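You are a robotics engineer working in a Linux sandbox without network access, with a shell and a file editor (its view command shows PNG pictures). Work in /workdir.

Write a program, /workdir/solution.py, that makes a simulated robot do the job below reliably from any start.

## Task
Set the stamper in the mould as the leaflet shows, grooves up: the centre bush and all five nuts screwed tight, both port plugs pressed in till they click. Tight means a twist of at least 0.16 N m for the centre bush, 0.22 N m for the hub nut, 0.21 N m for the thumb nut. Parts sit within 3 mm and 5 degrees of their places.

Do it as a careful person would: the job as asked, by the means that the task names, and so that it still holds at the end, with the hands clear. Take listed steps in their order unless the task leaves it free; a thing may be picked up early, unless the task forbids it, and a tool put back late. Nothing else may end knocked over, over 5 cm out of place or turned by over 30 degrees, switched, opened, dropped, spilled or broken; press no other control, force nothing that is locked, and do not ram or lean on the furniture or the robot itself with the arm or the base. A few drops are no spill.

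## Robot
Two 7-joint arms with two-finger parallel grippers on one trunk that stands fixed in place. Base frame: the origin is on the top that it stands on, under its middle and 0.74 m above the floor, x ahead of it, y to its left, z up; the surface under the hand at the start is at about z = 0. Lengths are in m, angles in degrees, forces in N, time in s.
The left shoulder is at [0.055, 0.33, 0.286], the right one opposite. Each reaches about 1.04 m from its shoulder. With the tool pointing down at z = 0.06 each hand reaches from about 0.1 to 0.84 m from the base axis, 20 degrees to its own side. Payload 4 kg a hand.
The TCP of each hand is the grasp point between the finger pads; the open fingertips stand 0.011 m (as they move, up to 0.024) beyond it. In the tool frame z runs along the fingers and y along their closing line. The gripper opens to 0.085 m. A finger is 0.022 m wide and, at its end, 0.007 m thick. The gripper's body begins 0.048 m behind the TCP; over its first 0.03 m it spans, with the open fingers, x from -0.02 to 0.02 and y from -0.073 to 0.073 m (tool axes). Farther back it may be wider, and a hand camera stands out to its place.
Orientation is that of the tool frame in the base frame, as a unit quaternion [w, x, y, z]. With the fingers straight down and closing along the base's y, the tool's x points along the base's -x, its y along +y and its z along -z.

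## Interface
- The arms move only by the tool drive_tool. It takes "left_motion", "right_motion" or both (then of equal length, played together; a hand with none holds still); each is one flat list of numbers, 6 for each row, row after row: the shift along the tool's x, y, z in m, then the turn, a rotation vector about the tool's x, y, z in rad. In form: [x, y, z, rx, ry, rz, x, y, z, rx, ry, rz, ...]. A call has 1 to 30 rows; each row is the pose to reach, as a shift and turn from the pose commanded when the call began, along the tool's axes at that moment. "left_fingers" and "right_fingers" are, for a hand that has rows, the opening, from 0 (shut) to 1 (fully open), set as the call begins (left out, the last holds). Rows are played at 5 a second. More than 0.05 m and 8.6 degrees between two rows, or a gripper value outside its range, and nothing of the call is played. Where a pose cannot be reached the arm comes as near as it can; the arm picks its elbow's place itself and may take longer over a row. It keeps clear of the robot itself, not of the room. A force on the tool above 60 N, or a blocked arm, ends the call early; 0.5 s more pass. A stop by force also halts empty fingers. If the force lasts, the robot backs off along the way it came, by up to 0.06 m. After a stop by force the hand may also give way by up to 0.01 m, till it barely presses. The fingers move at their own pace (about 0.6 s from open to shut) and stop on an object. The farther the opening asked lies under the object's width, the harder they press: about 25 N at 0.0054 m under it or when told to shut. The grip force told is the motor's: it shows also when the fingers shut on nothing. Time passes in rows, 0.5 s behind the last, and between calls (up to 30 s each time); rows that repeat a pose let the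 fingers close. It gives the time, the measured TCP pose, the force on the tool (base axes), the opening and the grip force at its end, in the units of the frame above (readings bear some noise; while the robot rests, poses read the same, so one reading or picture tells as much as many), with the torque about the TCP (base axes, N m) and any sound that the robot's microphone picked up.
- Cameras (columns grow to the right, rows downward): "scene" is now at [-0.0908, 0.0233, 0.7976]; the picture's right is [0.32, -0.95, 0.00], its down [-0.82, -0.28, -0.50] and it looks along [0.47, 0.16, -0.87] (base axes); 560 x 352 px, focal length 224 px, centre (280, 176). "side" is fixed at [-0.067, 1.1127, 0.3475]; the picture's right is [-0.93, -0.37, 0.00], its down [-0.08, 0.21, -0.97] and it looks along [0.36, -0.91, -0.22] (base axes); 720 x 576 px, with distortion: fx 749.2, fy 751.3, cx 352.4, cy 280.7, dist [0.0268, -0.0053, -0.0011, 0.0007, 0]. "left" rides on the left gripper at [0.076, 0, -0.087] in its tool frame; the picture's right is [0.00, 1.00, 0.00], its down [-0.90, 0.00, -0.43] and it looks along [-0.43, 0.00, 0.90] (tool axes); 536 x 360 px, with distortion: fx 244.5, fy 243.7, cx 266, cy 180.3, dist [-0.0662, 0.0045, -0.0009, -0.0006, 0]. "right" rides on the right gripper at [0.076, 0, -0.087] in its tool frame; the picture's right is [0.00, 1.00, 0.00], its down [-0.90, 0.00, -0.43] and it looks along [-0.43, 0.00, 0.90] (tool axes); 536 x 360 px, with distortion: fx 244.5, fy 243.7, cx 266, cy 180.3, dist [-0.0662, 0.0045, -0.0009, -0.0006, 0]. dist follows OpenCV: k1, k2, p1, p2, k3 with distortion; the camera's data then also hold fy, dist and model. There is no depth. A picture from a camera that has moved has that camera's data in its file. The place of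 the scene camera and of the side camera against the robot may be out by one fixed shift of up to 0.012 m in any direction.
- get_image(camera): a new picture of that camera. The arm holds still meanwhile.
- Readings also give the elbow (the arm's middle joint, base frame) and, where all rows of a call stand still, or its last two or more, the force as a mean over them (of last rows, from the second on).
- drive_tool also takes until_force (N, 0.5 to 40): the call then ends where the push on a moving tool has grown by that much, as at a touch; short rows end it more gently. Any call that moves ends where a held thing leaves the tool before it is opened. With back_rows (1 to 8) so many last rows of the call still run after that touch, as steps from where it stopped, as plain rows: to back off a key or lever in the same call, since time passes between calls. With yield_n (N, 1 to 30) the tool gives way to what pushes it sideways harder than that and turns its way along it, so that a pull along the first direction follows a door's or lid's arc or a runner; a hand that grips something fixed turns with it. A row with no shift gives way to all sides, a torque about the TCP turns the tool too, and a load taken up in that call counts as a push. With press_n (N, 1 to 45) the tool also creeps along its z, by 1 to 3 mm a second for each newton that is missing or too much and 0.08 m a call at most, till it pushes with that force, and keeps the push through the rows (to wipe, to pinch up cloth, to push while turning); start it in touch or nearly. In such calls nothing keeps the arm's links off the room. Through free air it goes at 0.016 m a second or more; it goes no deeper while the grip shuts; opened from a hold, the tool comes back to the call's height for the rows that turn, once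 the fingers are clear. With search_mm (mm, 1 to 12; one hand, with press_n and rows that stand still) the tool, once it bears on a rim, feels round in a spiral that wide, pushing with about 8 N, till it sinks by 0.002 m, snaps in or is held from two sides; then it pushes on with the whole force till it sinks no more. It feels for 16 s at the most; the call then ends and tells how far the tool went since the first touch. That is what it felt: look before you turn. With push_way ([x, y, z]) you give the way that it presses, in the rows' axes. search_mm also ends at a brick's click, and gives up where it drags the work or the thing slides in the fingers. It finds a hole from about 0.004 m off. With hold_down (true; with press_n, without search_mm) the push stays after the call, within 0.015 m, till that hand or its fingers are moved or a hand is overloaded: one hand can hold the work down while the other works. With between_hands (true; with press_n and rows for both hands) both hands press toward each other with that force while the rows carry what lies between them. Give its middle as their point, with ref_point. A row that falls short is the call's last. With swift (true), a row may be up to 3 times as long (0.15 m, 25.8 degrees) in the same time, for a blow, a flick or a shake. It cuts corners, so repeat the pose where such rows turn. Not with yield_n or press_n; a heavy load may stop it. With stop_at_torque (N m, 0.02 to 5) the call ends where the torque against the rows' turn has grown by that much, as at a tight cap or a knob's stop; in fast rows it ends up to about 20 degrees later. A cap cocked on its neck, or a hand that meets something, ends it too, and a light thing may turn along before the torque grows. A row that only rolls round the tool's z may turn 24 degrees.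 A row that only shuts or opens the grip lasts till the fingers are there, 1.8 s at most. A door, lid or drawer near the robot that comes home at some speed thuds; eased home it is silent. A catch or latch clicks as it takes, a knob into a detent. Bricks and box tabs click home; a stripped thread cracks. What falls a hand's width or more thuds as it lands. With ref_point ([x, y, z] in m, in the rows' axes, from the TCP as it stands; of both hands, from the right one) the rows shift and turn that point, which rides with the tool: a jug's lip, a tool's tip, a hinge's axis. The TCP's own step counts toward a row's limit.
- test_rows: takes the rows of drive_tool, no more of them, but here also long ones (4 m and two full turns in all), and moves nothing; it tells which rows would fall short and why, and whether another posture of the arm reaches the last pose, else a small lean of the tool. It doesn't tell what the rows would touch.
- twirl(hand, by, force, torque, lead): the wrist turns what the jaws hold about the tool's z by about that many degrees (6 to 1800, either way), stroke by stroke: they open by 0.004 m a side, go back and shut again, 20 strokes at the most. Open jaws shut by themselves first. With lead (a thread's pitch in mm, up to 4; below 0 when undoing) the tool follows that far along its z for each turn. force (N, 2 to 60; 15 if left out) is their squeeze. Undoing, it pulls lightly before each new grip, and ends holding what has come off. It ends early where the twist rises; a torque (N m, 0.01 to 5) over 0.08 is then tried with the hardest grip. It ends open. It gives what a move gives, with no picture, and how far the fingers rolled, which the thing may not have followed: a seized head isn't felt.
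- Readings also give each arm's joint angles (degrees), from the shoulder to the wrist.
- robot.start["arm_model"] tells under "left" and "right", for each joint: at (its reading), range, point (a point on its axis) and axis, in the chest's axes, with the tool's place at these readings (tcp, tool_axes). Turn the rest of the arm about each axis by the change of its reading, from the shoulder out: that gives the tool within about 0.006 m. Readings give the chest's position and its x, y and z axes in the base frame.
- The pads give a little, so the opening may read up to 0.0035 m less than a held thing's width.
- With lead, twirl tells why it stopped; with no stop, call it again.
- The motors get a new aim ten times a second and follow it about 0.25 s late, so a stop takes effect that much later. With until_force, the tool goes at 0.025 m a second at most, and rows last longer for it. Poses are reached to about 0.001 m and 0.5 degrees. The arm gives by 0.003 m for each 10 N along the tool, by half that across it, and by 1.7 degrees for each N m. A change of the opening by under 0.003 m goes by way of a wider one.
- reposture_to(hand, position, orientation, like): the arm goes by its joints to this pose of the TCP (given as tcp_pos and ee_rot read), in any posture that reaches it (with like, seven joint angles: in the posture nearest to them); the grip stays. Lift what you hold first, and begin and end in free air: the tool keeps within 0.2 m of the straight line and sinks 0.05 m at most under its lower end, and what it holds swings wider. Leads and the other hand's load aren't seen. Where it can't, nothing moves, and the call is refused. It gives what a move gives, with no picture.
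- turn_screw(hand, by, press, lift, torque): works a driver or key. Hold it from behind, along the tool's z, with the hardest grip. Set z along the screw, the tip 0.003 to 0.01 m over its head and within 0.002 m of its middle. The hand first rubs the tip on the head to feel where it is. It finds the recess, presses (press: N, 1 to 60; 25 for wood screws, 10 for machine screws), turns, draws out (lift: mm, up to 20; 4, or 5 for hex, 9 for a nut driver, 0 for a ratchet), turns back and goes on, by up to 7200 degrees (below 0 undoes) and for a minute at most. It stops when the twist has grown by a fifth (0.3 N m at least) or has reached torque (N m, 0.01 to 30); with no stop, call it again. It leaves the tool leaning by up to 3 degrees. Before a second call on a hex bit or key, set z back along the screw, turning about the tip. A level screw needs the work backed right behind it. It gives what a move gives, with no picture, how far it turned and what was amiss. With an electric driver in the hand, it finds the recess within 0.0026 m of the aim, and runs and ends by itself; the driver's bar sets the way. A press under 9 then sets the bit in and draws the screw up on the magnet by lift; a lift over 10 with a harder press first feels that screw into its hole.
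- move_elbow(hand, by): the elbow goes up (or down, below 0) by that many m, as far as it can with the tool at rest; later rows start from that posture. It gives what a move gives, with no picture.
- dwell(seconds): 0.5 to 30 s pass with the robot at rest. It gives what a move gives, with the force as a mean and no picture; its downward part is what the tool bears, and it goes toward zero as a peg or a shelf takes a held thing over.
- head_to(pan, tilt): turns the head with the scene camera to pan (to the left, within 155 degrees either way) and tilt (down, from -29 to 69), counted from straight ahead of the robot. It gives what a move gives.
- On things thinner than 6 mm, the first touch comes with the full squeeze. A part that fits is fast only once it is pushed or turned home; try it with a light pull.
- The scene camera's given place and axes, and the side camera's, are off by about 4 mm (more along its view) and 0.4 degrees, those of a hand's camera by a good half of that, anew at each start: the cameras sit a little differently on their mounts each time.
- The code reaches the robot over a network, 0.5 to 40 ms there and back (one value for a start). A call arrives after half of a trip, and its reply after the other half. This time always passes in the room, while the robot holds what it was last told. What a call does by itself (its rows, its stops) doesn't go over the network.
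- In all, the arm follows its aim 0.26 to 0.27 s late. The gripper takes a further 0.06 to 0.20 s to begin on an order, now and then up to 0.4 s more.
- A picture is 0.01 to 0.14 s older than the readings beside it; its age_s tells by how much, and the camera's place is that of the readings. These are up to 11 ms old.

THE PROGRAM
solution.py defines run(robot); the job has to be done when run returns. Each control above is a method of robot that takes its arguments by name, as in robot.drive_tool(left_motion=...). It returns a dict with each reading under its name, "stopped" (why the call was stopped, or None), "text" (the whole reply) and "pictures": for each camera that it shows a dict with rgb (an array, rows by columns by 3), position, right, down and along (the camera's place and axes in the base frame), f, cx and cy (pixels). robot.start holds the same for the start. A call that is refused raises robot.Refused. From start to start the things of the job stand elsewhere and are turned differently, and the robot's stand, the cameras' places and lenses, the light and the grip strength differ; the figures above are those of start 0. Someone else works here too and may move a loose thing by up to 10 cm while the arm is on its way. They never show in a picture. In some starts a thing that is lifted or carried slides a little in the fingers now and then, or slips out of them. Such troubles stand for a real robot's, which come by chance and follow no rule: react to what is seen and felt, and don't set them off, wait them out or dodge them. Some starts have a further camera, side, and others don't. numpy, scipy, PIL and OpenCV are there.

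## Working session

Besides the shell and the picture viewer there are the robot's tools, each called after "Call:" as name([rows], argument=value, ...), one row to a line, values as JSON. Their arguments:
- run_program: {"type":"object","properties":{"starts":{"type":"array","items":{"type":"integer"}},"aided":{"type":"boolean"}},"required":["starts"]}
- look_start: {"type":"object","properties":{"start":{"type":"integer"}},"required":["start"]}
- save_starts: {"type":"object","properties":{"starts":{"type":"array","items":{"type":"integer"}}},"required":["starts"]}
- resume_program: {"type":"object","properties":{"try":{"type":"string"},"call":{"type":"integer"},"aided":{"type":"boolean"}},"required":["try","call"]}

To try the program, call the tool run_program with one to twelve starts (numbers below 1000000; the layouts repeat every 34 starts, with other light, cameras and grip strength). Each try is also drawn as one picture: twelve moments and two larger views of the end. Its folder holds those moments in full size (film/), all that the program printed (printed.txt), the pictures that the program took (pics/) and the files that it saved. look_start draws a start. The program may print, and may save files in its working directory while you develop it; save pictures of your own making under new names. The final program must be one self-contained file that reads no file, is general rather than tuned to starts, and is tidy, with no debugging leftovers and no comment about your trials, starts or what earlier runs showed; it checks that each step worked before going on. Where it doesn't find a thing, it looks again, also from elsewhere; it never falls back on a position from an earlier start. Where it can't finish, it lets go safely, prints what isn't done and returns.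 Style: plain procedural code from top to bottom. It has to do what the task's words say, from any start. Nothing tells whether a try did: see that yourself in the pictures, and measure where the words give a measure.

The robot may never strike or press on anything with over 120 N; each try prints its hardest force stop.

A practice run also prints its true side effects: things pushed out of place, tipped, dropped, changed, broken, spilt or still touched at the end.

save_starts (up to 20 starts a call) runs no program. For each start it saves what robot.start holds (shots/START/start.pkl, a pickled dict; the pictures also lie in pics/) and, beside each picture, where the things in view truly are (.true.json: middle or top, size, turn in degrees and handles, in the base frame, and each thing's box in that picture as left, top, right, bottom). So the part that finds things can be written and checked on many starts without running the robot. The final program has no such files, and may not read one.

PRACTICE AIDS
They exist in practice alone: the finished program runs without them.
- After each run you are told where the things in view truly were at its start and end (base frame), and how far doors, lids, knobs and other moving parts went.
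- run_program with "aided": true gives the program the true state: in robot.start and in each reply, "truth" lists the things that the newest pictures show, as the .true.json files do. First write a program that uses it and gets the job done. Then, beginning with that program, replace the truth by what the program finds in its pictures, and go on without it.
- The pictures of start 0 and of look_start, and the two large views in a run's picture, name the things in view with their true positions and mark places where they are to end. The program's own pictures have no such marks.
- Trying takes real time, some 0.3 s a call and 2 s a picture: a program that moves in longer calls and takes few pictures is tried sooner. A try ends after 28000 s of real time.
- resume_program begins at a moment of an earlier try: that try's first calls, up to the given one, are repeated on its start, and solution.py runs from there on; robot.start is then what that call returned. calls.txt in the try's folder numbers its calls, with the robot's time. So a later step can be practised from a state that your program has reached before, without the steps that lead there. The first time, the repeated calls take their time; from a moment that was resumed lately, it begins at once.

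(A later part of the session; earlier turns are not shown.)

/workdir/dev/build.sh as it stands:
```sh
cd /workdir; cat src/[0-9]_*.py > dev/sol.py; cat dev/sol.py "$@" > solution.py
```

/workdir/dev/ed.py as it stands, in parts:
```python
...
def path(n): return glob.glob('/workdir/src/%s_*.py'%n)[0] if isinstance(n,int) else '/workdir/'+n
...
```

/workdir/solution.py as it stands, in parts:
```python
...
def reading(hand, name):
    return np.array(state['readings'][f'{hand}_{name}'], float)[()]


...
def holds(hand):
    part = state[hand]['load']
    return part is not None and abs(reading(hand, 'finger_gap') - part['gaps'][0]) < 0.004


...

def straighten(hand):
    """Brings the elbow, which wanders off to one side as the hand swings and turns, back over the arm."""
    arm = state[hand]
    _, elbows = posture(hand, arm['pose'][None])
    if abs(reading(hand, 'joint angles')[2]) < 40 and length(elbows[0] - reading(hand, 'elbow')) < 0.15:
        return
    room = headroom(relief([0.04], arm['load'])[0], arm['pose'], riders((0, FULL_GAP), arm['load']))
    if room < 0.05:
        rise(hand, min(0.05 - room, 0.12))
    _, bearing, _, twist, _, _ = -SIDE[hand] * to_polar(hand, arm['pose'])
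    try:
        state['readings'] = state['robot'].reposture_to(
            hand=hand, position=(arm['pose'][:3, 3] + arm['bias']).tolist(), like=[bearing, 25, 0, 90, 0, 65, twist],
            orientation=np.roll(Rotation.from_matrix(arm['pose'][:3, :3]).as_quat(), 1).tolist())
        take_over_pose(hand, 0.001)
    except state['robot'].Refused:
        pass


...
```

View /tmp/m.png

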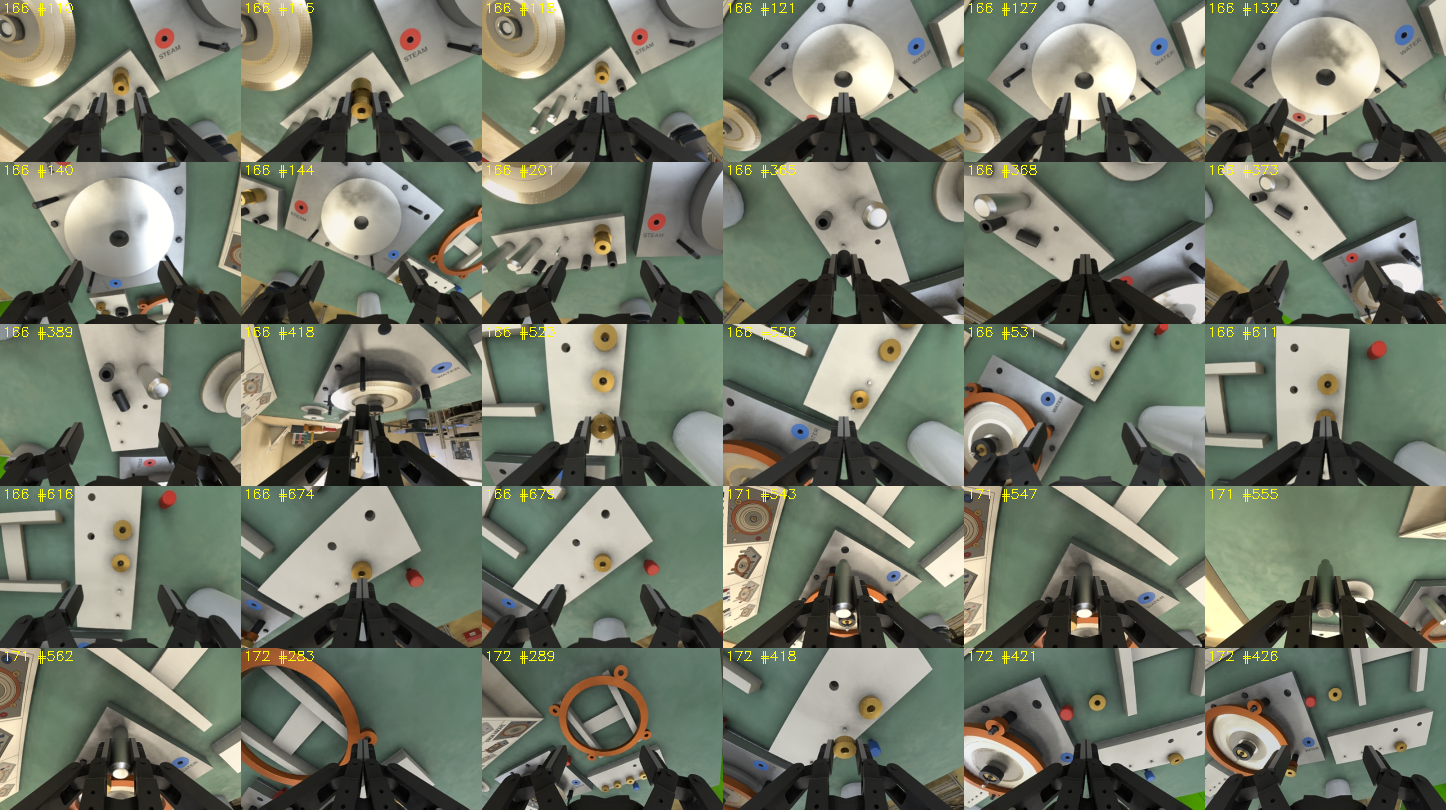

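```bash
cd /workdir; grep -n "travel(" src/*; cat src/4_finding.py; sed -n 110,280p src/1_models.py
```

```text
src/2_motion.py:334:def travel(hand, goal, gap=None, then=()):
src/2_motion.py:392:        if travel(hand, above(pose, over), None if state[hand]['load'] else max(gaps), then=[[pose]]):
src/5_handling.py:151:        if travel(hand, above(pick, top_of(part) + 0.05 - pick[2, 3]), part['gaps'][1], legs):


# ---------------------------------------------------------------------------------------------
# Looking for things
# ---------------------------------------------------------------------------------------------

def look_at(point, distance, slant, hands=HANDS, unlike=()):
    """A view of the point from about that distance and slant, from another side than those in `unlike`."""
    azimuth, lean, stretch = grid(np.arange(0, 360, 15), np.arange(-25, 26, 10), (1, 1.25))
    sight = np.array([-sin(min(23, slant)), 0, cos(min(23, slant))])
    back = CAMERA_MOUNT[:3, 3] + distance * stretch[:, None] * sight
    poses = shift(*point) @ attitude(azimuth, lean) @ shift(*-back.T)
    sights = rotated(poses, sight)
    cost = abs(np.degrees(np.arccos(-sights[:, 2].clip(-1, 1))) - slant) / 8 + 8 * (stretch - 1)
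    for view in unlike:
        cost += 8 * ramp(sights @ unit(point - view['pose'][:3, 3]), cos(1.7 * slant), 1)
    sight_lines = point - sights[:, None] * np.arange(0.012, distance, 0.004)[:, None]
    cost += 4 * blocked(scenery(), sight_lines).any(1)
    hand, _ = go_to_best(hands, above(poses, -0.01), cost, [FULL_GAP], relief([0.02]), 0.01)
    return [snap(hand)] if hand else []


def spots_near(centre, radius, step, border=0):
    """A grid of points on the mat round a centre, leaving out a border along the mat's edges."""
    spots = np.column_stack(grid(*[np.arange(-radius, radius + step / 2, step)] * 2, 0)) + centre * [1, 1, 0]
    x, y, _ = placed(inverse(state['mould']['pose']), spots).T
    return spots[(length(spots[:, :2] - centre[:2]) <= radius) & (abs(y) < 0.65 - border) & (abs(x) < 0.435 - border)]


def scan(spots, distance, views):
    """Adds views till each of the spots, taken in their order, has shown in two."""
    scene = scenery()
    spots = np.c_[spots[:, :2], height_at(scene[0], spots) + 0.012]
    count, counted = 2 * (spots[:, 2] > 0.11), 0
    while True:
        count += sum(shows(view, scene, spots, 12) for view in views[counted:])
        counted, wanted = len(views), spots[count < 2]
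        if not len(wanted):
            return
        point = wanted[length(wanted - wanted[0]) < 0.6 * distance].mean(0)
        got = look_at(point, distance, 14, unlike=views)
        views += got
        count[length(spots - wanted[0]) < (0.03 if got else 0.1)] += 1


def sight_mould():
    """The mould's rough pose from the head's camera, or None."""
    stations = shift(*grid(np.arange(0.2, 0.6, 0.012), np.arange(-0.55, 0.55, 0.012)))
    for pan in (None, 0, 25, -25):
        if pan is not None:
            state['readings'] = state['robot'].head_to(pan=pan, tilt=60)
        picture = state['robot'].get_image(camera='scene')['pictures']['scene']
        view = make_view(picture, camera_pose(picture))
        for pose, score in sweep_large([view], state['mould'], stations, np.arange(-24, 25, 6), (8, 8, 0, 0, 0, 3)):
            if score > 0.55:
                return pose
    return None


def calibrate_hand(hand):
    """Views the mould from several sides, which fixes its pose and that of the hand's camera."""
    mould, views = state['mould'], []
    for x, y in ((0, 0.055), (0, -0.055), (-0.03, 0), (0.04, 0), (0, 0.03 * SIDE[hand])):
        views += look_at(placed(mould['pose'], [x, y, 0.04])[0], 0.23, 27, [hand], views)
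        if len(views) >= 3:
            model = model_of(mould)
            x, y, yaw = grid(*[np.arange(-0.036, 0.037, 0.003)] * 2, np.arange(-4, 5, 2))
            poses = shift(x, y) @ mould['pose'] @ turn('z', yaw)
            rough = poses[np.argmax(colour_score(views, model, poses, mould['pose']))]
            righted = [dict(view) for view in views]
            error, pose, fit = calibrate(righted, model, rough)
            if fit > 0.7:
                state[hand]['camera error'] = error
                return pose, righted
    return None, []


def find_mould():
    """Finds the mould, and sets both hands' cameras right by it. Gives the views taken."""
    mould = state['mould']
    mould['pose'] = sight_mould()
    if mould['pose'] is None:
        raise RuntimeError('the mould is not to be seen')
    # Till the leaflet has been seen, the hands keep off all the room behind the mould.
    state['leaflet'] = add_thing('leaflet', mould['pose'] @ shift(x=0.16))
    (left, left_views), (right, right_views) = [calibrate_hand(hand) for hand in HANDS]
    if left is None or right is None:
        raise RuntimeError('the hands\' cameras do not make out the mould')
    mould['pose'] = between(left, right, 0.5)
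    return left_views + right_views


def add_thing(kind, pose=None, **more):
    """Notes a thing. sure: its pose needs no closer look. tray: the one in whose slot it still stands."""
    thing = {'kind': kind, 'pose': pose, 'sure': False, 'done': False, 'tray': None, 'missed at': [], 'not at': []}
    state['things'].append(thing | more)
    return state['things'][-1]


def find_leaflet(views):
    stations = state['mould']['pose'] @ shift(x=np.arange(0.15, 0.28, 0.003))
    for pose, score in sweep_large(views, state['leaflet'], stations, np.arange(-10, 11), (3, 0, 0, 0, 0, 1))[:1]:
        if score > FAIR_MATCH:
            state['leaflet']['pose'] = pose


def stock_score(views, parts, tray):
    """How well the colours bear out that these parts stand in their slots of a tray at that pose."""
    near = showing(views, scenery(), placed(tray, circle(0, 0, TRAY_TOP, 90)[:, :3]))[:5] or views
    return np.mean([colour_score(near, model_of(part), tray @ part['slot'], tray @ part['slot']) for part in parts])


def find_trays(views):
    """Finds the trays, or finds them anew. What stands in a tray's slots is where the tray is."""
    for tray in [thing for thing in state['things'] if thing['kind'] in TRAY_SLOTS]:
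        parts = [part for part in state['things'] if part['tray'] is tray]
        row = [part for part in parts if part['kind'] not in RODS]
        centre, radius = (state['mould']['pose'], 0.7) if tray['pose'] is None else (tray['pose'], 0.12)
        spots, scene = spots_near(centre[:3, 3], radius, 0.01, 0.06), scenery(tray, *parts)
        spots = spots[coloured(views, scene, spots + [0, 0, TRAY_TOP * MM], 'pale')]
        found = sweep_large(views, tray, shift(*spots.T), np.arange(0, 360, 6), (5, 5, 0, 0, 0, 3))
        found = [(pose @ turn('z', yaw), score) for pose, score in found for yaw in (0, 180) if score > 0.7]
        found = [(pose, score * (stock_score(views, row, pose) if row else 1)) for pose, score in found
                 if tray['pose'] is None or angle_between(pose, tray['pose']) < 90]
        for pose, score in best_first(found)[:1]:
            corners = placed(pose, block((-130, 130), (-52, 52), TRAY_TOP))
            if score > 0.25 and all(showing(views, scene, corner[None]) for corner in corners):
                tray['pose'] = pose
                for part in parts:
                    part['pose'] = pose @ part['slot']


def sweep_part(views, part, centre, radius):
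    if part['kind'] in WIDE:
        return sweep_wide(views, part, spots_near(centre, radius, 0.012, 0.04))
    return sweep_small(views, part, spots_near(centre, radius, 0.003))


def survey(views):
    """Looks the whole mat over, and notes where everything is."""
    centre = state['mould']['pose'][:3, 3]
    spots = placed(state['mould']['pose'], block(np.arange(-260, 161, 60), np.arange(-560, 561, 70), 0))
    scan(spots[np.argsort(spots[:, 1])], 0.32, views)
    find_leaflet(views)
    for kind, slots in TRAY_SLOTS.items():
        tray = add_thing(kind)
        for part, x, y, z in slots:
            add_thing(part, tray=tray, slot=shift(x * MM, y * MM, z * MM), sure=True)
    find_trays(views)
    trays = [thing['pose'] for thing in state['things'] if thing['kind'] in TRAY_SLOTS and thing['pose'] is not None]
    for kind in ('ring', 'stamper', 'bush', 'hub nut', 'red plug', 'blue plug'):
        part = add_thing(kind, sure=False)
        areas = [(tray[:3, 3], 0.14) for tray in trays] if 'thread' in PARTS[kind] else [(centre, 0.7)]
        for pose, score in best_first(sum([sweep_part(views, part, *area) for area in areas], []))[:1]:
            if score > GOOD_MATCH:
                part.update(pose=pose, sure=score > 0.8 and tilt_of(pose) < 3 and 'plug' not in kind)
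                if kind in WIDE:
                    add_thing(f'{kind} stand', shift(*pose[:2, 3]) @ turn('z', (yaw_of(pose) + 45) % 90 - 45))


def examine(part, guess):
    """Looks from close by and from three sides at what may be the part. Notes its pose if it is."""
    kind, views = part['kind'], []
    point, part['pose'] = middle_of(dict(part, pose=guess)), None
    for _ in range(3):
        views += look_at(point, 0.16 + radius_of(kind), 27, unlike=views)
    if len(views) < 2:
        return False
    found = best_first([match_resting(views, model_of(part), guess)] + sweep_part(views, part, point, 0.04))
    if kind not in WIDE and FAIR_MATCH < found[0][1] < CLEAR_MATCH:
        found += sweep_tumbled(views, part, middle_of(dict(part, pose=found[0][0])))
    for pose, score in best_first(found):
        if score > GOOD_MATCH and vacant(part, middle_of(dict(part, pose=pose))):
            part.update(pose=pose, sure=True)
            return True
    return False


def seek(part):
    """Makes sure where a part is: where it was thought to be, else near there, else anywhere on the mat."""
    if part['pose'] is not None:
        part['last seen'] = part['pose'][:3, 3]
        if examine(part, part['pose']):
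            return True
    centre, views, tried = part.get('last seen', state['mould']['pose'][:3, 3]), [], []
    for radius, least in ((0.13, GOOD_MATCH), (0.28, GOOD_MATCH), (1.3, GOOD_MATCH), (1.3, FAIR_MATCH)):
        spots = spots_near(centre, radius, 0.03, 0.015)
        scan(spots[np.argsort(length(spots - centre))], 0.24 if radius < 0.2 else 0.3, views)
        if not views:
            continue
        find_trays(views)
        in_tray, part['pose'] = [] if part['pose'] is None else [part['pose']], None
        for guess in [pose for pose, score in sweep_part(views, part, centre, radius) if score > least] + in_tray:
            point = middle_of(dict(part, pose=guess))
            if all(length(point - other) > 0.03 for other in tried):
                tried.append(point)
                if examine(part, guess):
                    return True
                # It may have been on the move, so that these views are out of date.
                views = [view for view in views if not shows(view, scenery(), point[None])]
    return False
    return np.degrees(np.arctan2(y, x))


def wrap(angle):
    return (angle + 180) % 360 - 180


def length(vectors):
    return np.sqrt(dot(vectors, vectors))


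def unit(vectors):
    return vectors / (length(vectors)[..., None] + 1e-12)


def dot(a, b):
    return np.einsum('...i,...i', a, b)


def inverse(pose):
    return np.linalg.inv(pose)


def rotated(pose, vectors):
    return vectors @ np.swapaxes(pose[..., :3, :3], -1, -2)


def placed(pose, points):
    """Points given in a frame (or in each of a stack of frames), in the frame around it."""
    return rotated(pose, np.atleast_2d(points)) + pose[..., None, :3, 3]


def nudge(step):
    """The pose for a shift (m) and a rotation vector (rad), six numbers in all."""
    pose = shift(*step.T[:3])
    pose[..., :3, :3] = Rotation.from_rotvec(step[..., 3:]).as_matrix()
    return pose


def tilt_of(pose):
    return np.degrees(np.arccos(np.clip(pose[..., 2, 2], -1, 1)))


def yaw_of(pose):
    return angle_of(pose[..., 1, 0], pose[..., 0, 0])


def angle_between(a, b):
    trace = (a[..., :3, :3] * b[..., :3, :3]).sum((-1, -2))
    return np.degrees(np.arccos(np.clip((trace - 1) / 2, -1, 1)))


def attitude(azimuth, lean=0.0, roll=0.0):
    """A tool that points down, its camera toward azimuth; lean swings the camera upward."""
    return turn('z', azimuth) @ turn('x', roll) @ turn('y', -np.asarray(lean)) @ turn('x', 180)


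def grid(*axes):
    return [values.ravel() for values in np.meshgrid(*axes, indexing='ij')]


def circle(x, y, z, radius, count=16):
    """Points of a level circle given in mm, each with its tangent: count x 6, in m."""
    a = np.arange(count) * 360 / count
    points = np.c_[x + radius * cos(a), y + radius * sin(a), np.full(count, z)] * MM
    return np.c_[points, -sin(a), cos(a), np.zeros(count)]


def line(start, end, count):
    """Points of a straight line given in mm, each with its tangent."""
    start, way = np.array(start, float), np.subtract(end, start)
    points = start + way * (np.arange(count)[:, None] + 0.5) / count
    return np.c_[points * MM, np.tile(unit(way), (count, 1))]


def rectangle(half_x, half_y, z, pitch):
    corners = [(half_x, half_y, z), (-half_x, half_y, z), (-half_x, -half_y, z), (half_x, -half_y, z)]
    return np.vstack([line(corners[i - 1], corners[i], int(2 * (half_x if i % 2 else half_y) / pitch))
                      for i in range(4)])


def drum(x, y, radius, low, high):
    count = 12 if radius < 30 else 32
    return np.vstack([circle(x, y, z, radius, count)[:, :3] for z in (low, high)])


def block(xs, ys, zs):
    return np.column_stack(grid(xs, ys, zs)) * MM


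def height_of(kind):
    return PARTS[kind]['profile'][-1][1] * MM


def radius_of(kind):
    return max(radius for radius, _ in PARTS[kind]['profile']) * MM


def droop_of(kind):
    """How far a part can slide down between the pads before it leaves them."""
    return height_of(kind) - PARTS[kind]['zone'][0] * MM


def end_for_end(kind):
    """A part turned over about its middle, in its own frame."""
    return shift(z=height_of(kind)) @ turn('y', 180)


def is_lying(kind, pose):
    return 20 < tilt_of(pose) < 160 and kind not in WIDE


def middle_of(thing):
    return placed(thing['pose'], [0, 0, height_of(thing['kind']) / 2])[0]


def top_of(thing):
    return placed(thing['pose'], np.vstack(pieces(thing['kind'])))[:, 2].max()


@functools.lru_cache
def pieces(kind):
    """A thing's body as convex pieces, each given by its corner points."""
    if kind == 'mould':
        return ([block((-120, 120), (-160, 160), (0, PLATE_TOP)), drum(0, 0, 86, 0, PLATEN_TOP)]
                + [drum(x, y, 4, 0, STUD_TOP) for x, y in STUDS] + [drum(x, y, 6, 0, PLATE_TOP + 3) for x, y in BOLTS])
    if kind in TRAY_SLOTS:
        pegs = [drum(x, y, 2.5, 0, TRAY_TOP + 6) for _, x, y, z in TRAY_SLOTS[kind] if z == TRAY_TOP]
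        return [block((-130, 130), (-52, 52), (0, TRAY_TOP))] + pegs
    if kind == 'leaflet':  # it leans back from its foot
        return [block((8 * i - 4, 200), (-360, 280), (0, 16 * i + 16)) for i in range(18)]
    if kind == 'stamper stand':
        return [drum(0, 0, 60, 0, 8), drum(0, 0, 45, 0, 44), drum(0, 0, 10, 0, 51)]
    if kind == 'ring stand':
        return [block((-20, 20), (-54, 54), (0, 8))] + [block((-100, 100), (y, y + 16), (0, 25)) for y in (-70, 54)]
    if kind == 'ring':
        band = np.stack([circle(0, 0, z, r, 32)[:, :3] for r in (88, 106) for z in (0, 12)], 1)
        return ([np.vstack([band[i - 1], band[i]]) for i in range(32)]
                + [drum(x, y, 13.5, 0, 12) for x, y in STUDS])
    profile = PARTS[kind]['profile']
    return [np.vstack([drum(0, 0, r0, z0, z0), drum(0, 0, r1, z1, z1)])
            for (r0, z0), (r1, z1) in zip(profile, profile[1:]) if z1 > z0]


def fingertip(gap):
    """How far the fingertips stand beyond the TCP at this opening."""
    return np.sqrt(0.0575 ** 2 - (gap / 2 - 0.0057) ** 2) - 0.0331


@functools.lru_cache
def hand_pieces(gap):
    """The hand as convex pieces in the tool frame, each given by points over its skin."""
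    tip, pad = fingertip(gap) / MM, gap / 2 / MM
    # Each piece runs between two sections (z, half of x, least y, most y) and has that many layers.
    finger = [((tip, 11, pad, pad + 7.5), (tip - 38, 11, pad, pad + 7.5), 6),
              ((tip - 6, 7, pad + 7, pad + 9), (tip - 38, 8, pad + 7, pad + 19), 5),
              ((tip - 37, 14, pad, pad + 20), (tip - 52, 19, pad, pad + 32), 3),
              ((tip - 52, 19, pad, pad + 32), (-85, 20, 8, 70), 4)]
    body = [((-50, 20, 0, 30), (-85, 30, 0, 40), 3),
            ((-85, 42, 0, 42), (-350, 44, 0, 44), 12)]
    result = []
    for first, last, layers in finger + body:
        points = np.vstack([block(np.linspace(-x, x, 4), np.linspace(y0, y1, 2 if y1 - y0 < 25 else 4), z)
                            for z, x, y0, y1 in np.linspace(first, last, layers)])
        result += [points, points * [1, -1, 1]]
    return result + [block((45, 70, 98), (-25, 0, 25), (-78, -100, -125))]


def hand_points(gaps):
    """Points over the hand's skin at each of these openings."""
    return np.vstack([piece for gap in gaps for piece in hand_pieces(gap)])
```

```bash
cd /workdir; cat src/3_vision.py | head -c 29000
```

```text
# ---------------------------------------------------------------------------------------------
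# Pictures
# ---------------------------------------------------------------------------------------------

def ramp(values, zero, one):
    return np.clip((values - zero) / (one - zero), 0, 1)


def colour_maps(smooth):
    """How much each pixel looks like each material, in per cent. The green mat gives the colour balance."""
    level = np.log(smooth + 6)
    red, green, blue = np.moveaxis(level, 2, 0)
    on_mat = (green - red > 0.08) & (green > blue) & (smooth[..., 1] > 50)
    mat = np.median(level[on_mat], 0) if on_mat.mean() > 0.02 else np.log([94, 113, 96])
    red, green, blue = np.moveaxis(level - mat, 2, 0)
    warm, cool, light = red - green - 0.21, blue - green - 0.1, np.max([red, green, blue], 0)
    hue, chroma = angle_of(cool, warm), np.hypot(warm, cool)
    maps = {'mat': ramp(warm, -0.07, -0.13) * ramp(cool, 0.12, 0.04) * ramp(light, -1.3, -0.9),
            'red': ramp(chroma, 0.3, 0.5) * ramp(abs(hue), 30, 20),
            'blue': ramp(chroma, 0.3, 0.45) * ramp(abs(hue - 128), 42, 30),
            'orange': ramp(chroma, 0.3, 0.45) * ramp(abs(hue + 40), 21, 14),
            'brass': ramp(chroma, 0.25, 0.4) * ramp(abs(hue + 82), 32, 24)}
    grey = (1 - maps['mat']) * ramp(chroma, 0.45, 0.3)
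    maps.update(black=grey * ramp(light, 0.2, -0.4), pale=grey * ramp(light, 0.05, 0.35),
                steel=grey * ramp(light, -0.8, -0.4))
    for name, width in (('glint', 11), ('gleam', 23)):
        # A stripe narrower than so many pixels: a highlight or, amid glare, a shade.
        highlight, shade = [cv2.morphologyEx(green, way, np.ones((width, width)))
                            for way in (cv2.MORPH_TOPHAT, cv2.MORPH_BLACKHAT)]
        highlight += shade * maps['steel'] * ramp(green + shade, 0.45, 0.6)
        maps[name] = ramp(cv2.dilate(highlight, np.ones((3, 3))), 0.004 * width, 0.015 * width)
    return {name: (100 * values + 0.5).astype(np.uint8) for name, values in maps.items()}


def edge_map(smooth):
    """At each pixel a complex number: how clear an edge is there (0 to 1), at twice its normal's angle."""
    level = np.sqrt(smooth + 6)
    slopes = cv2.Scharr(level, -1, 1, 0, scale=1 / 32) + 1j * cv2.Scharr(level, -1, 0, 1, scale=1 / 32)
    strength = (abs(slopes) ** 2).sum(-1)
    floor = 3 * np.median(strength) + 0.5 * cv2.GaussianBlur(strength, (0, 0), 3) + 0.005
    return (slopes ** 2).sum(-1) / (strength + floor)


def make_view(picture, pose):
    """A picture with its camera's pose and the maps that things are matched against."""
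    smooth = cv2.GaussianBlur(picture['rgb'].astype(np.float32), (0, 0), 0.7)
    view = dict(picture=picture, pose=pose, smooth=smooth, maps=colour_maps(smooth), edges=edge_map(smooth))
    view['free'] = np.pad(np.ones(np.subtract(smooth.shape[:2], 6), np.uint8), 3)
    return view


def hand_view(hand, picture, gap):
    view = make_view(picture, camera_pose(picture) @ state[hand]['camera error'])
    view['tool'] = tool_pose(picture)
    for piece in hand_pieces(gap)[:8] + [block((-20, 20), (-30, 30), (-50, -70))]:
        corners = project(view, placed(view['tool'], piece[piece[:, 2] > -0.076]))
        cv2.fillConvexPoly(view['free'], cv2.convexHull(corners.round().astype(np.int32)), 0)
    view['free'] = cv2.erode(view['free'], np.ones((5, 5), np.uint8))
    return view


def snap(hand):
    picture = state['robot'].get_image(camera=hand)['pictures'][hand]
    return hand_view(hand, picture, reading(hand, 'finger_gap'))


def project(view, points):
    """Pixels of points in the base frame."""
    picture = view['picture']
    seen = (points - view['pose'][:3, 3]) @ view['pose'][:3, :3]
    depth = np.maximum(seen[..., 2], 0.5 * length(seen[..., :2]) + 1e-6)
    x, y = seen[..., 0] / depth, seen[..., 1] / depth
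    k1, k2, p1, p2 = picture.get('dist', np.zeros(4))[:4]
    square = x * x + y * y
    gain = 1 + square * (k1 + square * k2)
    x, y = (x * gain + 2 * p1 * x * y + p2 * (square + 2 * x * x),
            y * gain + 2 * p2 * x * y + p1 * (square + 2 * y * y))
    return np.stack([picture['f'] * x + picture['cx'], picture.get('fy', picture['f']) * y + picture['cy']], -1)


def sample(image, pixels):
    pixels = (pixels + 0.5).astype(int)
    return image[pixels[..., 1].clip(0, image.shape[0] - 1), pixels[..., 0].clip(0, image.shape[1] - 1)]


# ---------------------------------------------------------------------------------------------
# How the things look: their edges, and places on and beside them whose colour is known
# ---------------------------------------------------------------------------------------------

def covered(kind, eye, points, grow, behind_too=False):
    """Whether a round part, grown by so many mm, lies between the eye and each point."""
    hit = np.zeros(len(points), bool)
    way = points - eye + 1e-9
    profile = PARTS[kind]['profile']
    for (r0, z0), (r1, z1) in zip(profile, profile[1:]):
        if z1 - z0 > max(0, -2 * grow):
            ends = (np.array([[z0 - grow], [z1 + grow]]) * MM - eye[2]) / way[:, 2]
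            near, far = ends.min(0).clip(0), ends.max(0).clip(None, np.inf if behind_too else 1)
            share = (-(way[:, :2] @ eye[:2]) / dot(way[:, :2], way[:, :2])).clip(near, far)
            hit |= (near < far) & (length(eye[:2] + share[:, None] * way[:, :2]) < (min(r0, r1) + grow) * MM)
    return hit


def outline(kind, eye):
    """The edges of a thing that show from the eye, as points with tangents, in its own frame."""
    if kind == 'mould':
        edges = [rectangle(120, 160, PLATE_TOP, 12)]
        edges += [circle(x, y, PLATE_TOP, r, n) for x, y in PORTS.values() for r, n in ((16, 24), (4.7, 10))]
        edges += [circle(x, y, PLATE_TOP, 7.5) for x, y in PILLAR_HOLES]
        if not any(thing['kind'] == 'stamper' and thing['done'] for thing in state['things']):
            edges += [circle(0, 0, PLATEN_TOP, 86, 48), circle(0, 0, PLATEN_TOP, 15.6)]
        return np.vstack(edges)
    if kind == 'leaflet':
        return line((0, -170, 2), (0, 110, 2), 40)
    if kind in TRAY_SLOTS:
        return rectangle(130, 52, TRAY_TOP, 6)
    if kind == 'ring':
        outer = circle(0, 0, 12, 106, 96)
        lugs = np.vstack([circle(x, y, 12, 13.5, 24) for x, y in STUDS])
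        return np.vstack([outer[abs(abs(outer[:, 0]) - abs(outer[:, 1])) > 0.02], circle(0, 0, 12, 88, 72),
                          lugs[length(lugs[:, :2]) > 0.109]] + [circle(x, y, 12, 5.2, 12) for x, y in STUDS])
    profile, bore = PARTS[kind]['profile'], PARTS[kind]['bore']
    edges = [circle(0, 0, z, r, int(np.clip(2 * r, 8, 72))) for r, z in profile]
    if bore:
        edges += [circle(0, 0, z, bore, 16) for z in (0, profile[-1][1])]
    for (r0, z0), (r1, z1) in zip(profile, profile[1:]):
        if z1 - z0 >= 5 and length(eye[:2]) > r0 * MM:
            spread = np.degrees(np.arccos(r0 * MM / length(eye[:2])))
            for a in angle_of(eye[1], eye[0]) + np.array([spread, -spread]):
                edges.append(line((r0 * cos(a), r0 * sin(a), z0), (r1 * cos(a), r1 * sin(a), z1),
                                  int((z1 - z0) / 4)))
    edges = np.vstack(edges)
    return edges[~covered(kind, eye, edges[:, :3], -0.05)]


@functools.lru_cache
def innards(kind):
    """Points well within a round part."""
    profile = PARTS[kind]['profile']
    return np.vstack([circle(0, 0, z, 0.75 * r0, 6)[:, :3] for (r0, z0), (_, z1) in zip(profile, profile[1:])
                      for z in np.arange(z0 + 2, z1 - 1, max(4, (z1 - z0) / 9))])


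def streaks(kind):
    """Lengthwise streaks within a rod, as points with tangents, and the same past both its ends."""
    within = np.c_[innards(kind), np.tile([0, 0, 1], (len(innards(kind)), 1))]
    past, half = within.copy(), height_of(kind) / 2
    past[:, 2] = half + 0.6 * (within[:, 2] - half) + np.sign(within[:, 2] - half) * (half + 0.003)
    return within, past


def probes(kind, eye):
    """Groups of points in a thing's frame: (points, material, weight). The weights add up to 1 at best."""
    if kind == 'mould':
        return ([(circle(x, y, PLATE_TOP, 10, 8), colour, 0.25) for colour, (x, y) in PORTS.items()]
                + [(rectangle(110, 150, PLATE_TOP, 30), 'mat', -0.5), (rectangle(135, 175, 14, 30), 'mat', 0.5)])
    if kind == 'leaflet':
        return [(line((x, -170, z), (x, 110, z), 20), colour, 0.5) for x, z, colour in ((-6, 0, 'mat'), (4, 6, 'pale'))]
    if kind in TRAY_SLOTS:
        part, *_ = TRAY_SLOTS[kind][0]
        row = np.vstack([circle(x, y, z + 14, 5, 4) for _, x, y, z in TRAY_SLOTS[kind][:4]])
        return [(rectangle(124, 46, TRAY_TOP, 18), 'pale', 0.5), (rectangle(138, 60, TRAY_TOP, 18), 'pale', -0.5),
                (rectangle(138, 60, 14, 30), 'mat', 0.2), (row, PARTS[part]['colour'], 0.3)]
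    if kind == 'ring':
        return [(circle(0, 0, 10, 97, 32), 'orange', 0.6),
                (np.vstack([circle(x * 1.04, y * 1.04, 10, 6, 4) for x, y in STUDS]), 'orange', 0.4)]
    if kind == 'stamper':
        return [(circle(0, 0, 1, 93, 32), 'mat', -1), (circle(0, 0, 1, 107, 32), 'mat', 0.6),
                (circle(0, 0, 1, 65, 16), 'steel', 0.4)]
    colour = PARTS[kind]['colour']
    if kind in RODS:
        return [(line((0, 0, 4), (0, 0, height_of(kind) / MM - 4), 18), colour, 1)]
    middle = np.array([0, 0, height_of(kind) / 2])
    across = unit(np.cross(eye - middle, [1e-3, 0, 1]))
    upward = unit(np.cross(across, eye - middle))
    a, b = grid(*[np.arange(-0.06, 0.06, 0.004)] * 2)
    points = middle + a[:, None] * across + b[:, None] * upward
    beside = points[covered(kind, eye, points, 5, True) & ~covered(kind, eye, points, 1.5, True)]
    return [(innards(kind), colour, 1), (beside, colour, -1)]


# ---------------------------------------------------------------------------------------------
# Matching things to pictures
# ---------------------------------------------------------------------------------------------

def scenery(*without):
    """What may bear or hide a thing: the relief with and without the wide parts, which overhang."""
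    wide = [thing for thing in state['things'] if thing['kind'] in WIDE]
    return relief([0], *without, keep_out=False) + relief([0], *without, *wide, keep_out=False)


def blocked(scene, points):
    under_top, under_floor = [height_at(heights, points) - points[..., 2] for heights in scene]
    return (under_floor > 0.001) | (abs(under_top - 0.004) < 0.003)


def model_of(thing):
    """A thing as it is matched: its kind, and the scenery round it."""
    return thing['kind'], scenery(thing)


def eye_in(view, pose):
    return placed(inverse(pose), view['pose'][:3, 3])[0]


def in_sight(view, scene, points):
    """Whether the scenery leaves the line of sight to each point clear."""
    rays = points[:, None] + unit(view['pose'][:3, 3] - points)[:, None] * np.arange(0.003, 0.12, 0.004)[:, None]
    return ~blocked(scene, rays).any(1)


def unhidden(view, scene, pose, points):
    return points[in_sight(view, scene, placed(pose, points[:, :3]))]


def edges_shown(view, model, pose):
    return unhidden(view, model[1], pose, outline(model[0], eye_in(view, pose)))


def edge_pixels(view, pose, edges):
    """Where the edges lie in the base frame and in the picture, and their normals in the picture."""
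    points = placed(pose, edges[:, :3])
    pixels = project(view, points)
    tangents = unit(project(view, points + 1e-4 * rotated(pose, edges[:, 3:])) - pixels)
    return points, pixels, tangents[..., ::-1] * [1, -1]


def colour_score(views, model, poses, typical):
    """For each of a stack of poses near the typical one, how well the colours fit the thing there."""
    score = 0
    for same in zip(*[probes(model[0], eye_in(view, typical)) for view in views]):
        total = count = 0
        for view, (points, colour, weight) in zip(views, same):
            shown = unhidden(view, model[1], typical, points) if weight == 1 else points
            pixels = project(view, placed(poses, shown[:, :3]))
            free = sample(view['free'], pixels)
            total += weight / 100 * (sample(view['maps'][colour], pixels) * free).sum(-1) / max(len(shown), 6)
            count += free.sum(-1) / max(len(shown), 6)
        score += total / np.maximum(count, 0.6)
    return score


def edge_score(views, model, poses, typical, lines=None):
    """For each of a stack of poses near the typical one, how well the thing's edges, or other lines, show there."""
    total = count = 0
    for view in views:
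        edges = edges_shown(view, model, typical) if lines is None else unhidden(view, model[1], typical, lines)
        _, pixels, normals = edge_pixels(view, poses, edges)
        free = sample(view['free'], pixels)
        total += ((sample(view['edges'], pixels) * (normals @ [1, -1j]) ** 2).real * free).sum(-1)
        count += free.sum(-1)
    return total / (count + 6)


def likeness(views, model, poses, typical):
    """Polished steel has no colour of its own; lying, it shines in streaks that run its length and no farther."""
    kind, edges = model[0], edge_score(views, model, poses, typical)
    if kind not in RODS:
        return 0.7 * edges + 0.3 * colour_score(views, model, poses, typical)
    if abs(tilt_of(typical) - 90) > (62 if kind == 'pillar' else 70):
        return edges
    within, past = [edge_score(views, model, poses, typical, lines) for lines in streaks(kind)]
    shine = np.minimum(1, 0.4 + colour_score(views, model, poses, typical))
    return shine * (0.7 * edges + 0.8 * within - 0.6 * np.maximum(past, 0))


def measure_edges(view, model, pose, reach):
    """Seeks each edge of the thing across itself, so many pixels either way.

    Gives the points found, how their pixels move with them, how far off they are, and how many
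    points were in view.
    """
    points, pixels, normals = edge_pixels(view, pose, edges_shown(view, model, pose))
    if not len(points):
        return points, points, np.zeros(0), 0
    steps = np.arange(-reach - 0.5, reach + 0.51, 0.25)
    spots = (pixels[:, None] + normals[:, None] * steps[:, None]).astype(np.float32)
    colours = cv2.remap(view['smooth'], spots[..., 0], spots[..., 1], cv2.INTER_CUBIC)
    slope, steps = length(colours[:, 4:] - colours[:, :-4]), steps[2:-2]
    before, here, after = slope[:, :-2], slope[:, 1:-1], slope[:, 2:]
    peaks = here * ((here >= before) & (here > after)) * sample(view['free'], spots[:, 3:-3])
    best = np.arange(len(points)), np.argmax(peaks * np.exp(-(steps[1:-1] / reach) ** 2), 1)
    bend = np.minimum(before[best] - 2 * here[best] + after[best], -1e-6)
    offsets = steps[1:-1][best[1]] + 0.125 * (before[best] - after[best]) / bend
    in_view = sample(view['free'], pixels) > 0
    found = in_view & (peaks[best] > 4)
    moves = np.stack([dot(project(view, points + step) - pixels, normals) for step in 1e-5 * np.eye(3)], 1) / 1e-5
    return points[found], moves[found], offsets[found], in_view.sum()


def sensitivity(frame, points, moves):
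    """How the edges move in the picture as the points shift along and turn about a frame's axes."""
    return np.c_[moves @ frame[:3, :3], np.cross(points - frame[:3, 3], moves) @ frame[:3, :3]]


def robust_step(matrix, offsets, spread, so_far, scale):
    """The step that best explains the offsets, heedless of strays, given how far it is likely to go."""
    matrix, weights = matrix * spread, 1 / (1 + (offsets / (3 * scale)) ** 2)
    for _ in range(6):
        step = np.linalg.solve((matrix.T * weights) @ matrix + np.eye(len(spread)),
                               (matrix.T * weights) @ offsets - so_far / (spread + 1e-12))
        weights = 1 / (1 + ((offsets - matrix @ step) / scale) ** 2) ** 2
    return step * spread


def match(views, model, pose, spread, frame=None):
    """Lays a thing on what the pictures show near a pose: by trial first, then edge on edge.

    spread tells how far it may be out, along (mm) and about (degrees) the axes of the frame.
    Gives the pose and how good the match is, from 0 to 1.
    """
    if frame is None:
        frame = shift(*placed(pose, [0, 0, height_of(model[0]) / 2 if model[0] in PARTS else 0])[0])
    spread, start = np.r_[np.multiply(spread[:3], MM), np.radians(spread[3:])], inverse(frame) @ pose
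    best = np.zeros((1, 6))
    for width, steps in zip((1, 0.5, 0.25, 0.12), np.random.default_rng(0).standard_normal((4, 400, 6))):
        steps = np.vstack([best, np.resize(best, steps.shape) + width * steps])
        poses = frame @ nudge(steps * spread) @ start
        scores = likeness(views, model, poses, poses[0]) - 0.006 * dot(steps, steps * (spread > 0))
        best = steps[np.argsort(-scores)[:10]]
    total = best[0] * spread
    for reach in (3, 2, 1.5, 1.5):
        pose = frame @ nudge(total) @ start
        points, moves, offsets, in_view = zip(*[measure_edges(view, model, pose, reach) for view in views])
        matrix, offsets = sensitivity(frame, np.vstack(points), np.vstack(moves)), np.concatenate(offsets)
        step = robust_step(matrix, offsets, spread, total, reach / 2)
        total += step
    pose = frame @ nudge(total) @ start
    fit = (abs(offsets - matrix @ step) < 0.7).sum() / (sum(in_view) + 6)
    return pose, 0.3 * fit + likeness(views, model, pose, pose)


def calibrate(views, model, mould):
    """Finds how a hand's camera sits on its mount, and the mould, from views of it from all round."""
    spread = np.array([20, 20, 0, 0, 0, 50, 5, 5, 5, 8, 8, 8]) * MM
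    cameras, start, total = [view['pose'] for view in views], mould, np.zeros(12)
    for reach in (10, 8, 6, 4, 3, 2, 1.5, 1.5):
        found = [measure_edges(view, model, mould, reach) for view in views]
        matrix = np.vstack([np.c_[sensitivity(mould, points, moves), -sensitivity(view['pose'], points, moves)]
                            for view, (points, moves, _, _) in zip(views, found)])
        offsets = np.concatenate([offsets for _, _, offsets, _ in found])
        step = robust_step(matrix, offsets, spread, total, reach / 2)
        total += step
        mould = start @ nudge(total[:6])
        for view, camera in zip(views, cameras):
            view['pose'] = camera @ nudge(total[6:])
    fit = (abs(offsets - matrix @ step) < 0.7).sum() / max(sum(count for *_, count in found), 200)
    return nudge(total[6:]), mould, fit


def showing(views, scene, points):
    """The views that show some of the points: the most of them and from the nearest first."""
    worth = [(shows(view, scene, points) / length(points - view['pose'][:3, 3])).sum() for view in views]
    return [views[i] for i in np.argsort(worth)[::-1] if worth[i] > 0]


def tiles_of(spots, size, sorts=0):
    """The spots' indices in groups of neighbours of one level and one sort."""
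    keys = np.c_[spots / [size, size, 0.005], np.broadcast_to(sorts, len(spots))]
    tiles = np.unique(np.round(keys), axis=0, return_inverse=True)[1].ravel()
    return [np.flatnonzero(tiles == tile) for tile in np.unique(tiles)]


def best_first(found):
    return sorted(found, key=lambda entry: -entry[1])


def shows(view, scene, points, margin=0):
    """Whether each point shows in the view, by so many pixels within its free field."""
    shown = sample(cv2.erode(view['free'], np.ones((2 * margin + 1,) * 2)), project(view, points)) > 0
    shown[shown] = in_sight(view, scene, points[shown])
    return shown


def coloured(views, scene, points, colour):
    """Whether that colour is at or next to each point in a fair share of the views that show it."""
    hue = count = 0
    for view in views:
        shown = shows(view, scene, points)
        hue += shown / 100 * sample(cv2.dilate(view['maps'][colour], np.ones((7, 7))), project(view, points))
        count += shown
    return hue > 0.5 * np.maximum(count, 1.6)


def grain_at(views, scene, points, blur):
    """At each point a complex number: how well the edges round it run one way, at twice that way's yaw."""
    grain = count = 0
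    for view in views:
        shown, pixels = shows(view, scene, points), project(view, points)
        real, imaginary = [sample(cv2.GaussianBlur(edges, (0, 0), blur), pixels)
                           for edges in (view['edges'].real, view['edges'].imag)]
        ahead = unit(project(view, points + [MM, 0, 0]) - pixels) @ [1, 1j]
        grain -= shown * (real - 1j * imaginary) * ahead ** 2
        count += shown
    return grain / np.maximum(count, 1.3)


def sweep_large(views, thing, stations, yaws, spread):
    """The likeliest poses of a large flat thing, turned at one of the stations, each with its match, best first."""
    model, found = model_of(thing), []
    for tile in tiles_of(stations[:, :3, 3] * [1, 1, 0.25], 0.12):
        near = showing(views, model[1], stations[tile, :3, 3].mean(0) + circle(0, 0, 30, 110)[:, :3])
        if near:
            poses = np.concatenate(stations[tile] @ turn('z', yaws)[:, None])
            scores = colour_score(near[:3], model, poses, poses[len(tile) // 2])
            found += [(poses[i], scores[i], near[:5]) for i in np.argsort(-scores)[:2]]
    return best_first(match(near, model, pose, spread) for pose, _, near in best_first(found)[:6])


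def sweep_wide(views, part, spots):
    """The likeliest poses of the stamper or the ring: level at any height or, once lost, aslant on the relief."""
    kind, spread = part['kind'], (8, 8, 8, 6, 6, 4)
    yaws = np.arange(0, 90 if kind == 'ring' else 1, 8)
    level = np.concatenate([above(shift(*spots.T), z) for z in np.arange(0.005, 0.09, 0.02)])
    found = sweep_large(views, part, level, yaws, spread)
    if 'last seen' in part and len(spots):
        heights, = relief([0.006], part, keep_out=False)
        underside = np.vstack([circle(0, 0, 0, r, r // 2)[:, :3] for r in range(94, PARTS[kind]['bore'] + 5, -12)])
        slopes = turn('x', np.arange(-40, 41, 5))[:, None] @ turn('y', np.arange(-40, 41, 5))
        aslant = []
        for poses in shift(*spots.T)[:, None] @ np.concatenate(slopes):
            lifts = -headroom(heights, poses, underside)
            aslant.append(above(poses[lifts.argmin()], lifts.min()))
        found += sweep_large(views, part, np.array(aslant), yaws, spread)
    return best_first(found)


def resting_poses(kind):
    """The ways that a small part can rest with its middle over the origin: upright, upside down, lying."""
    height = height_of(kind)
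    lying = shift(z=radius_of(kind)) @ turn('z', np.arange(0, 360, 10 if height > 0.06 else 20)) @ turn('y', 90)
    return np.concatenate([[np.eye(4), end_for_end(kind)], lying @ shift(z=-height / 2)])


def laid_on(heights, kind, spots, yaws):
    """Poses in which a part that points that way, its middle over a spot, bears on the relief with both halves.

    Gives a stack for each slope at which it can.
    """
    height, (radii, levels) = height_of(kind), np.multiply(PARTS[kind]['profile'], MM).T
    along = np.linspace(0, height, 32)
    keel = np.c_[np.interp(along, levels, radii), 0 * along, along]
    slopes = turn('y', np.arange(30, 151, 10)) @ shift(z=-height / 2)
    poses = shift(*spots.T[:2]) @ turn('z', yaws) @ slopes[:, None]
    lifts = np.array([-headroom(heights, poses, half) for half in np.split(keel, 2)])
    steady = np.ptp(lifts, axis=0) < 0.07 * height
    return [stack[able] for stack, able in zip(above(poses, lifts.max(0)), steady) if able.any()]


def seats_of(kind):
    """Where a part of that kind may stand in a hole or on a peg, in the mould and in the trays."""
    seats = [(state['mould'], *place, PARTS[kind]['levels'][1]) for part, place in STEPS if part == kind]
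    seats += [(tray, *slot) for tray in state['things'] for part, *slot in TRAY_SLOTS.get(tray['kind'], [])
              if part == kind and tray['pose'] is not None]
    return [thing['pose'] @ shift(*np.multiply(place, MM)) for thing, *place in seats]


def cocked_in(views, model, seat):
    """The likeliest pose of a part that leans to one side with its foot in the mouth of the seat."""
    lift, yaw, tilt = grid(np.arange(0.006, 0.02, 0.004), range(0, 360, 10), range(8, 33, 4))
    poses = above(seat, lift) @ turn('z', yaw) @ turn('y', tilt) @ turn('z', -yaw)
    near = showing(views, model[1], placed(seat, innards(model[0])))[:4] or views
    return poses[likeness(near, model, poses, above(seat, 0.012)).argmax()]


def match_resting(views, model, pose):
    """Matches a part that may lie anyhow near the pose, but is not sunk into what bears it, nor is a stud."""
    kind, (_, floor) = model
    level = kind in RODS and abs(tilt_of(pose) - 90) < 3
    pose, score = match(views, model, pose, (3, 3, 0.7, 1, 1, 6) if level else (3, 3, 4, 6, 6, 6))
    if kind in TWO_WAY and tilt_of(pose) > 90:
        pose = pose @ end_for_end(kind)
    studs = placed(state['mould']['pose'], np.pad(STUDS, ((0, 0), (0, 1))) * MM)
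    if kind == 'pin' and not is_lying(kind, pose) and length((studs - pose[:3, 3])[:, :2]).min() < 0.006:
        score = 0
    body = placed(pose, np.vstack(pieces(kind)))
    sunk = height_at(floor, body).min() - body[:, 2].min()
    return above(pose, sunk if 0 < sunk < 0.004 else 0), score - ramp(body[:, 2].min(), -0.003, -0.02)


def vacant(part, points):
    """Whether each point is clear of the part's twins, and of the places where it was sought by hand in vain."""
    taken = [middle_of(other) for other in state['things']
             if other['kind'] == part['kind'] and other is not part and other['pose'] is not None]
    taken = np.reshape(taken + part['not at'], (-1, 3))
    return (length((points[..., None, :] - taken)[..., :2]) > max(0.015, 1.7 * radius_of(part['kind']))).all(-1)


def likely_poses(views, model, heights, spots):
    """Stacks of like poses in which a small part may rest on the relief at the spots, going by colour or grain."""
    kind, scene = model
    spots, ways = np.c_[spots[:, :2], height_at(heights, spots)], (0, 180)[kind in TWO_WAY:]
    levels = min(radius_of(kind), height_of(kind) / 2) + np.arange(0, 0.25 * height_of(kind), 0.007)
    if kind not in RODS:
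        spots = spots[np.any([coloured(views, scene, spots + [0, 0, z], PARTS[kind]['colour']) for z in levels], 0)]
        for tile in tiles_of(spots, 0.04):
            lying = [laid_on(heights, kind, spots[tile], yaw + way) for yaw in range(0, 180, 20) for way in ways]
            yield sum(lying, list(shift(*spots[tile].T) @ resting_poses(kind)[:2, None]))
        return
    for tile in tiles_of(spots, 0.06):
        yield [shift(*spots[tile].T)]
    grains = np.array([grain_at(views, scene, spots + [0, 0, z], 1.5 + 300 * radius_of(kind)) for z in levels])
    grain = np.take_along_axis(grains, abs(grains).argmax(0)[None], 0)[0]
    spots, yaws = spots[abs(grain) > 0.25], np.angle(grain[abs(grain) > 0.25], deg=True) / 2
    for tile in tiles_of(spots, 0.06, yaws / 30):
        yield sum([laid_on(heights, kind, spots[tile], yaws[tile] + way) for way in ways], [])


def sweep_small(views, part, spots):
    """The likeliest poses of a small part on whatever lies at the spots, each with its match, best first."""
    model = kind, (top, floor) = model_of(part)
    spots, found = spots[vacant(part, spots)], []
    overhung = height_at(widened(top - floor, height_of(kind) / 2), spots) > 0
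    for heights, area in ((top, spots), (floor, spots[overhung])):
        for stacks in filter(len, likely_poses(views, model, heights, area)):
            near = showing(views, model[1], placed(stacks[0], [0, 0, height_of(kind) / 2])[:, 0])[:4] or views[:1]
            scores = [likeness(near, model, poses, poses[len(poses) // 2]) for poses in stacks]
            found += best_first((poses[score.argmax()], score.max()) for poses, score in zip(stacks, scores))[:3]
    seats = [seat for seat in seats_of(kind) if (length(spots[:, :2] - seat[:2, 3]) < 0.004).any()]
    seats += [cocked_in(views, model, seat) for seat in seats if kind == 'pillar']
    return best_first(match_resting(showing(views, model[1], placed(pose, innards(kind)))[:4] or views, model, pose)
                      for pose in [pose for pose, _ in best_first(found)[:10]] + seats)


def sweep_tumbled(views, part, point):
    """The likeliest poses of a small part that is propped or wedged anyhow, its middle near the point.

    With such freedom a match comes more easily, so it counts for less; the less, the more it is within other things.
    """
    model = kind, scene = model_of(part)
    middles, found = shift(*(block(*[np.arange(-9, 10, 3)] * 3) + point).T), []
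    for tilt in range(15, 91 if kind in TWO_WAY else 180, 15):
        for yaw in np.linspace(0, 360, int(24 * sin(tilt)) + 1, endpoint=False):
            poses = middles @ turn('z', yaw) @ turn('y', tilt) @ shift(z=-height_of(kind) / 2)
            scores = likeness(views, model, poses, poses[len(poses) // 2])
            found.append((poses[scores.argmax()], scores.max()))
    found = [match_resting(views, model, pose) for pose, _ in best
```

```bash
cd /workdir; python3 - <<'E'
import sys; sys.path.insert(0,'dev'); from ed import *
sub(2,"""    straighten(hand)
    gaps = [reading(hand, 'finger_gap')] + [gap] * (gap is not None)
""","""    straighten(hand)
    if arm['load'] and not holds(hand):
        return False
    gaps = [reading(hand, 'finger_gap')] + [gap] * (gap is not None)
""")
E
sh dev/build.sh; diff keep/solution_038.py solution.py; python3 -c "import ast;ast.parse(open('solution.py').read())"; grep -nE "open\(|pickle|truth|imwrite|time\." solution.py; cp solution.py keep/solution_040.py
```

```text
617a618,619
>     if arm['load'] and not holds(hand):
>         return False
```

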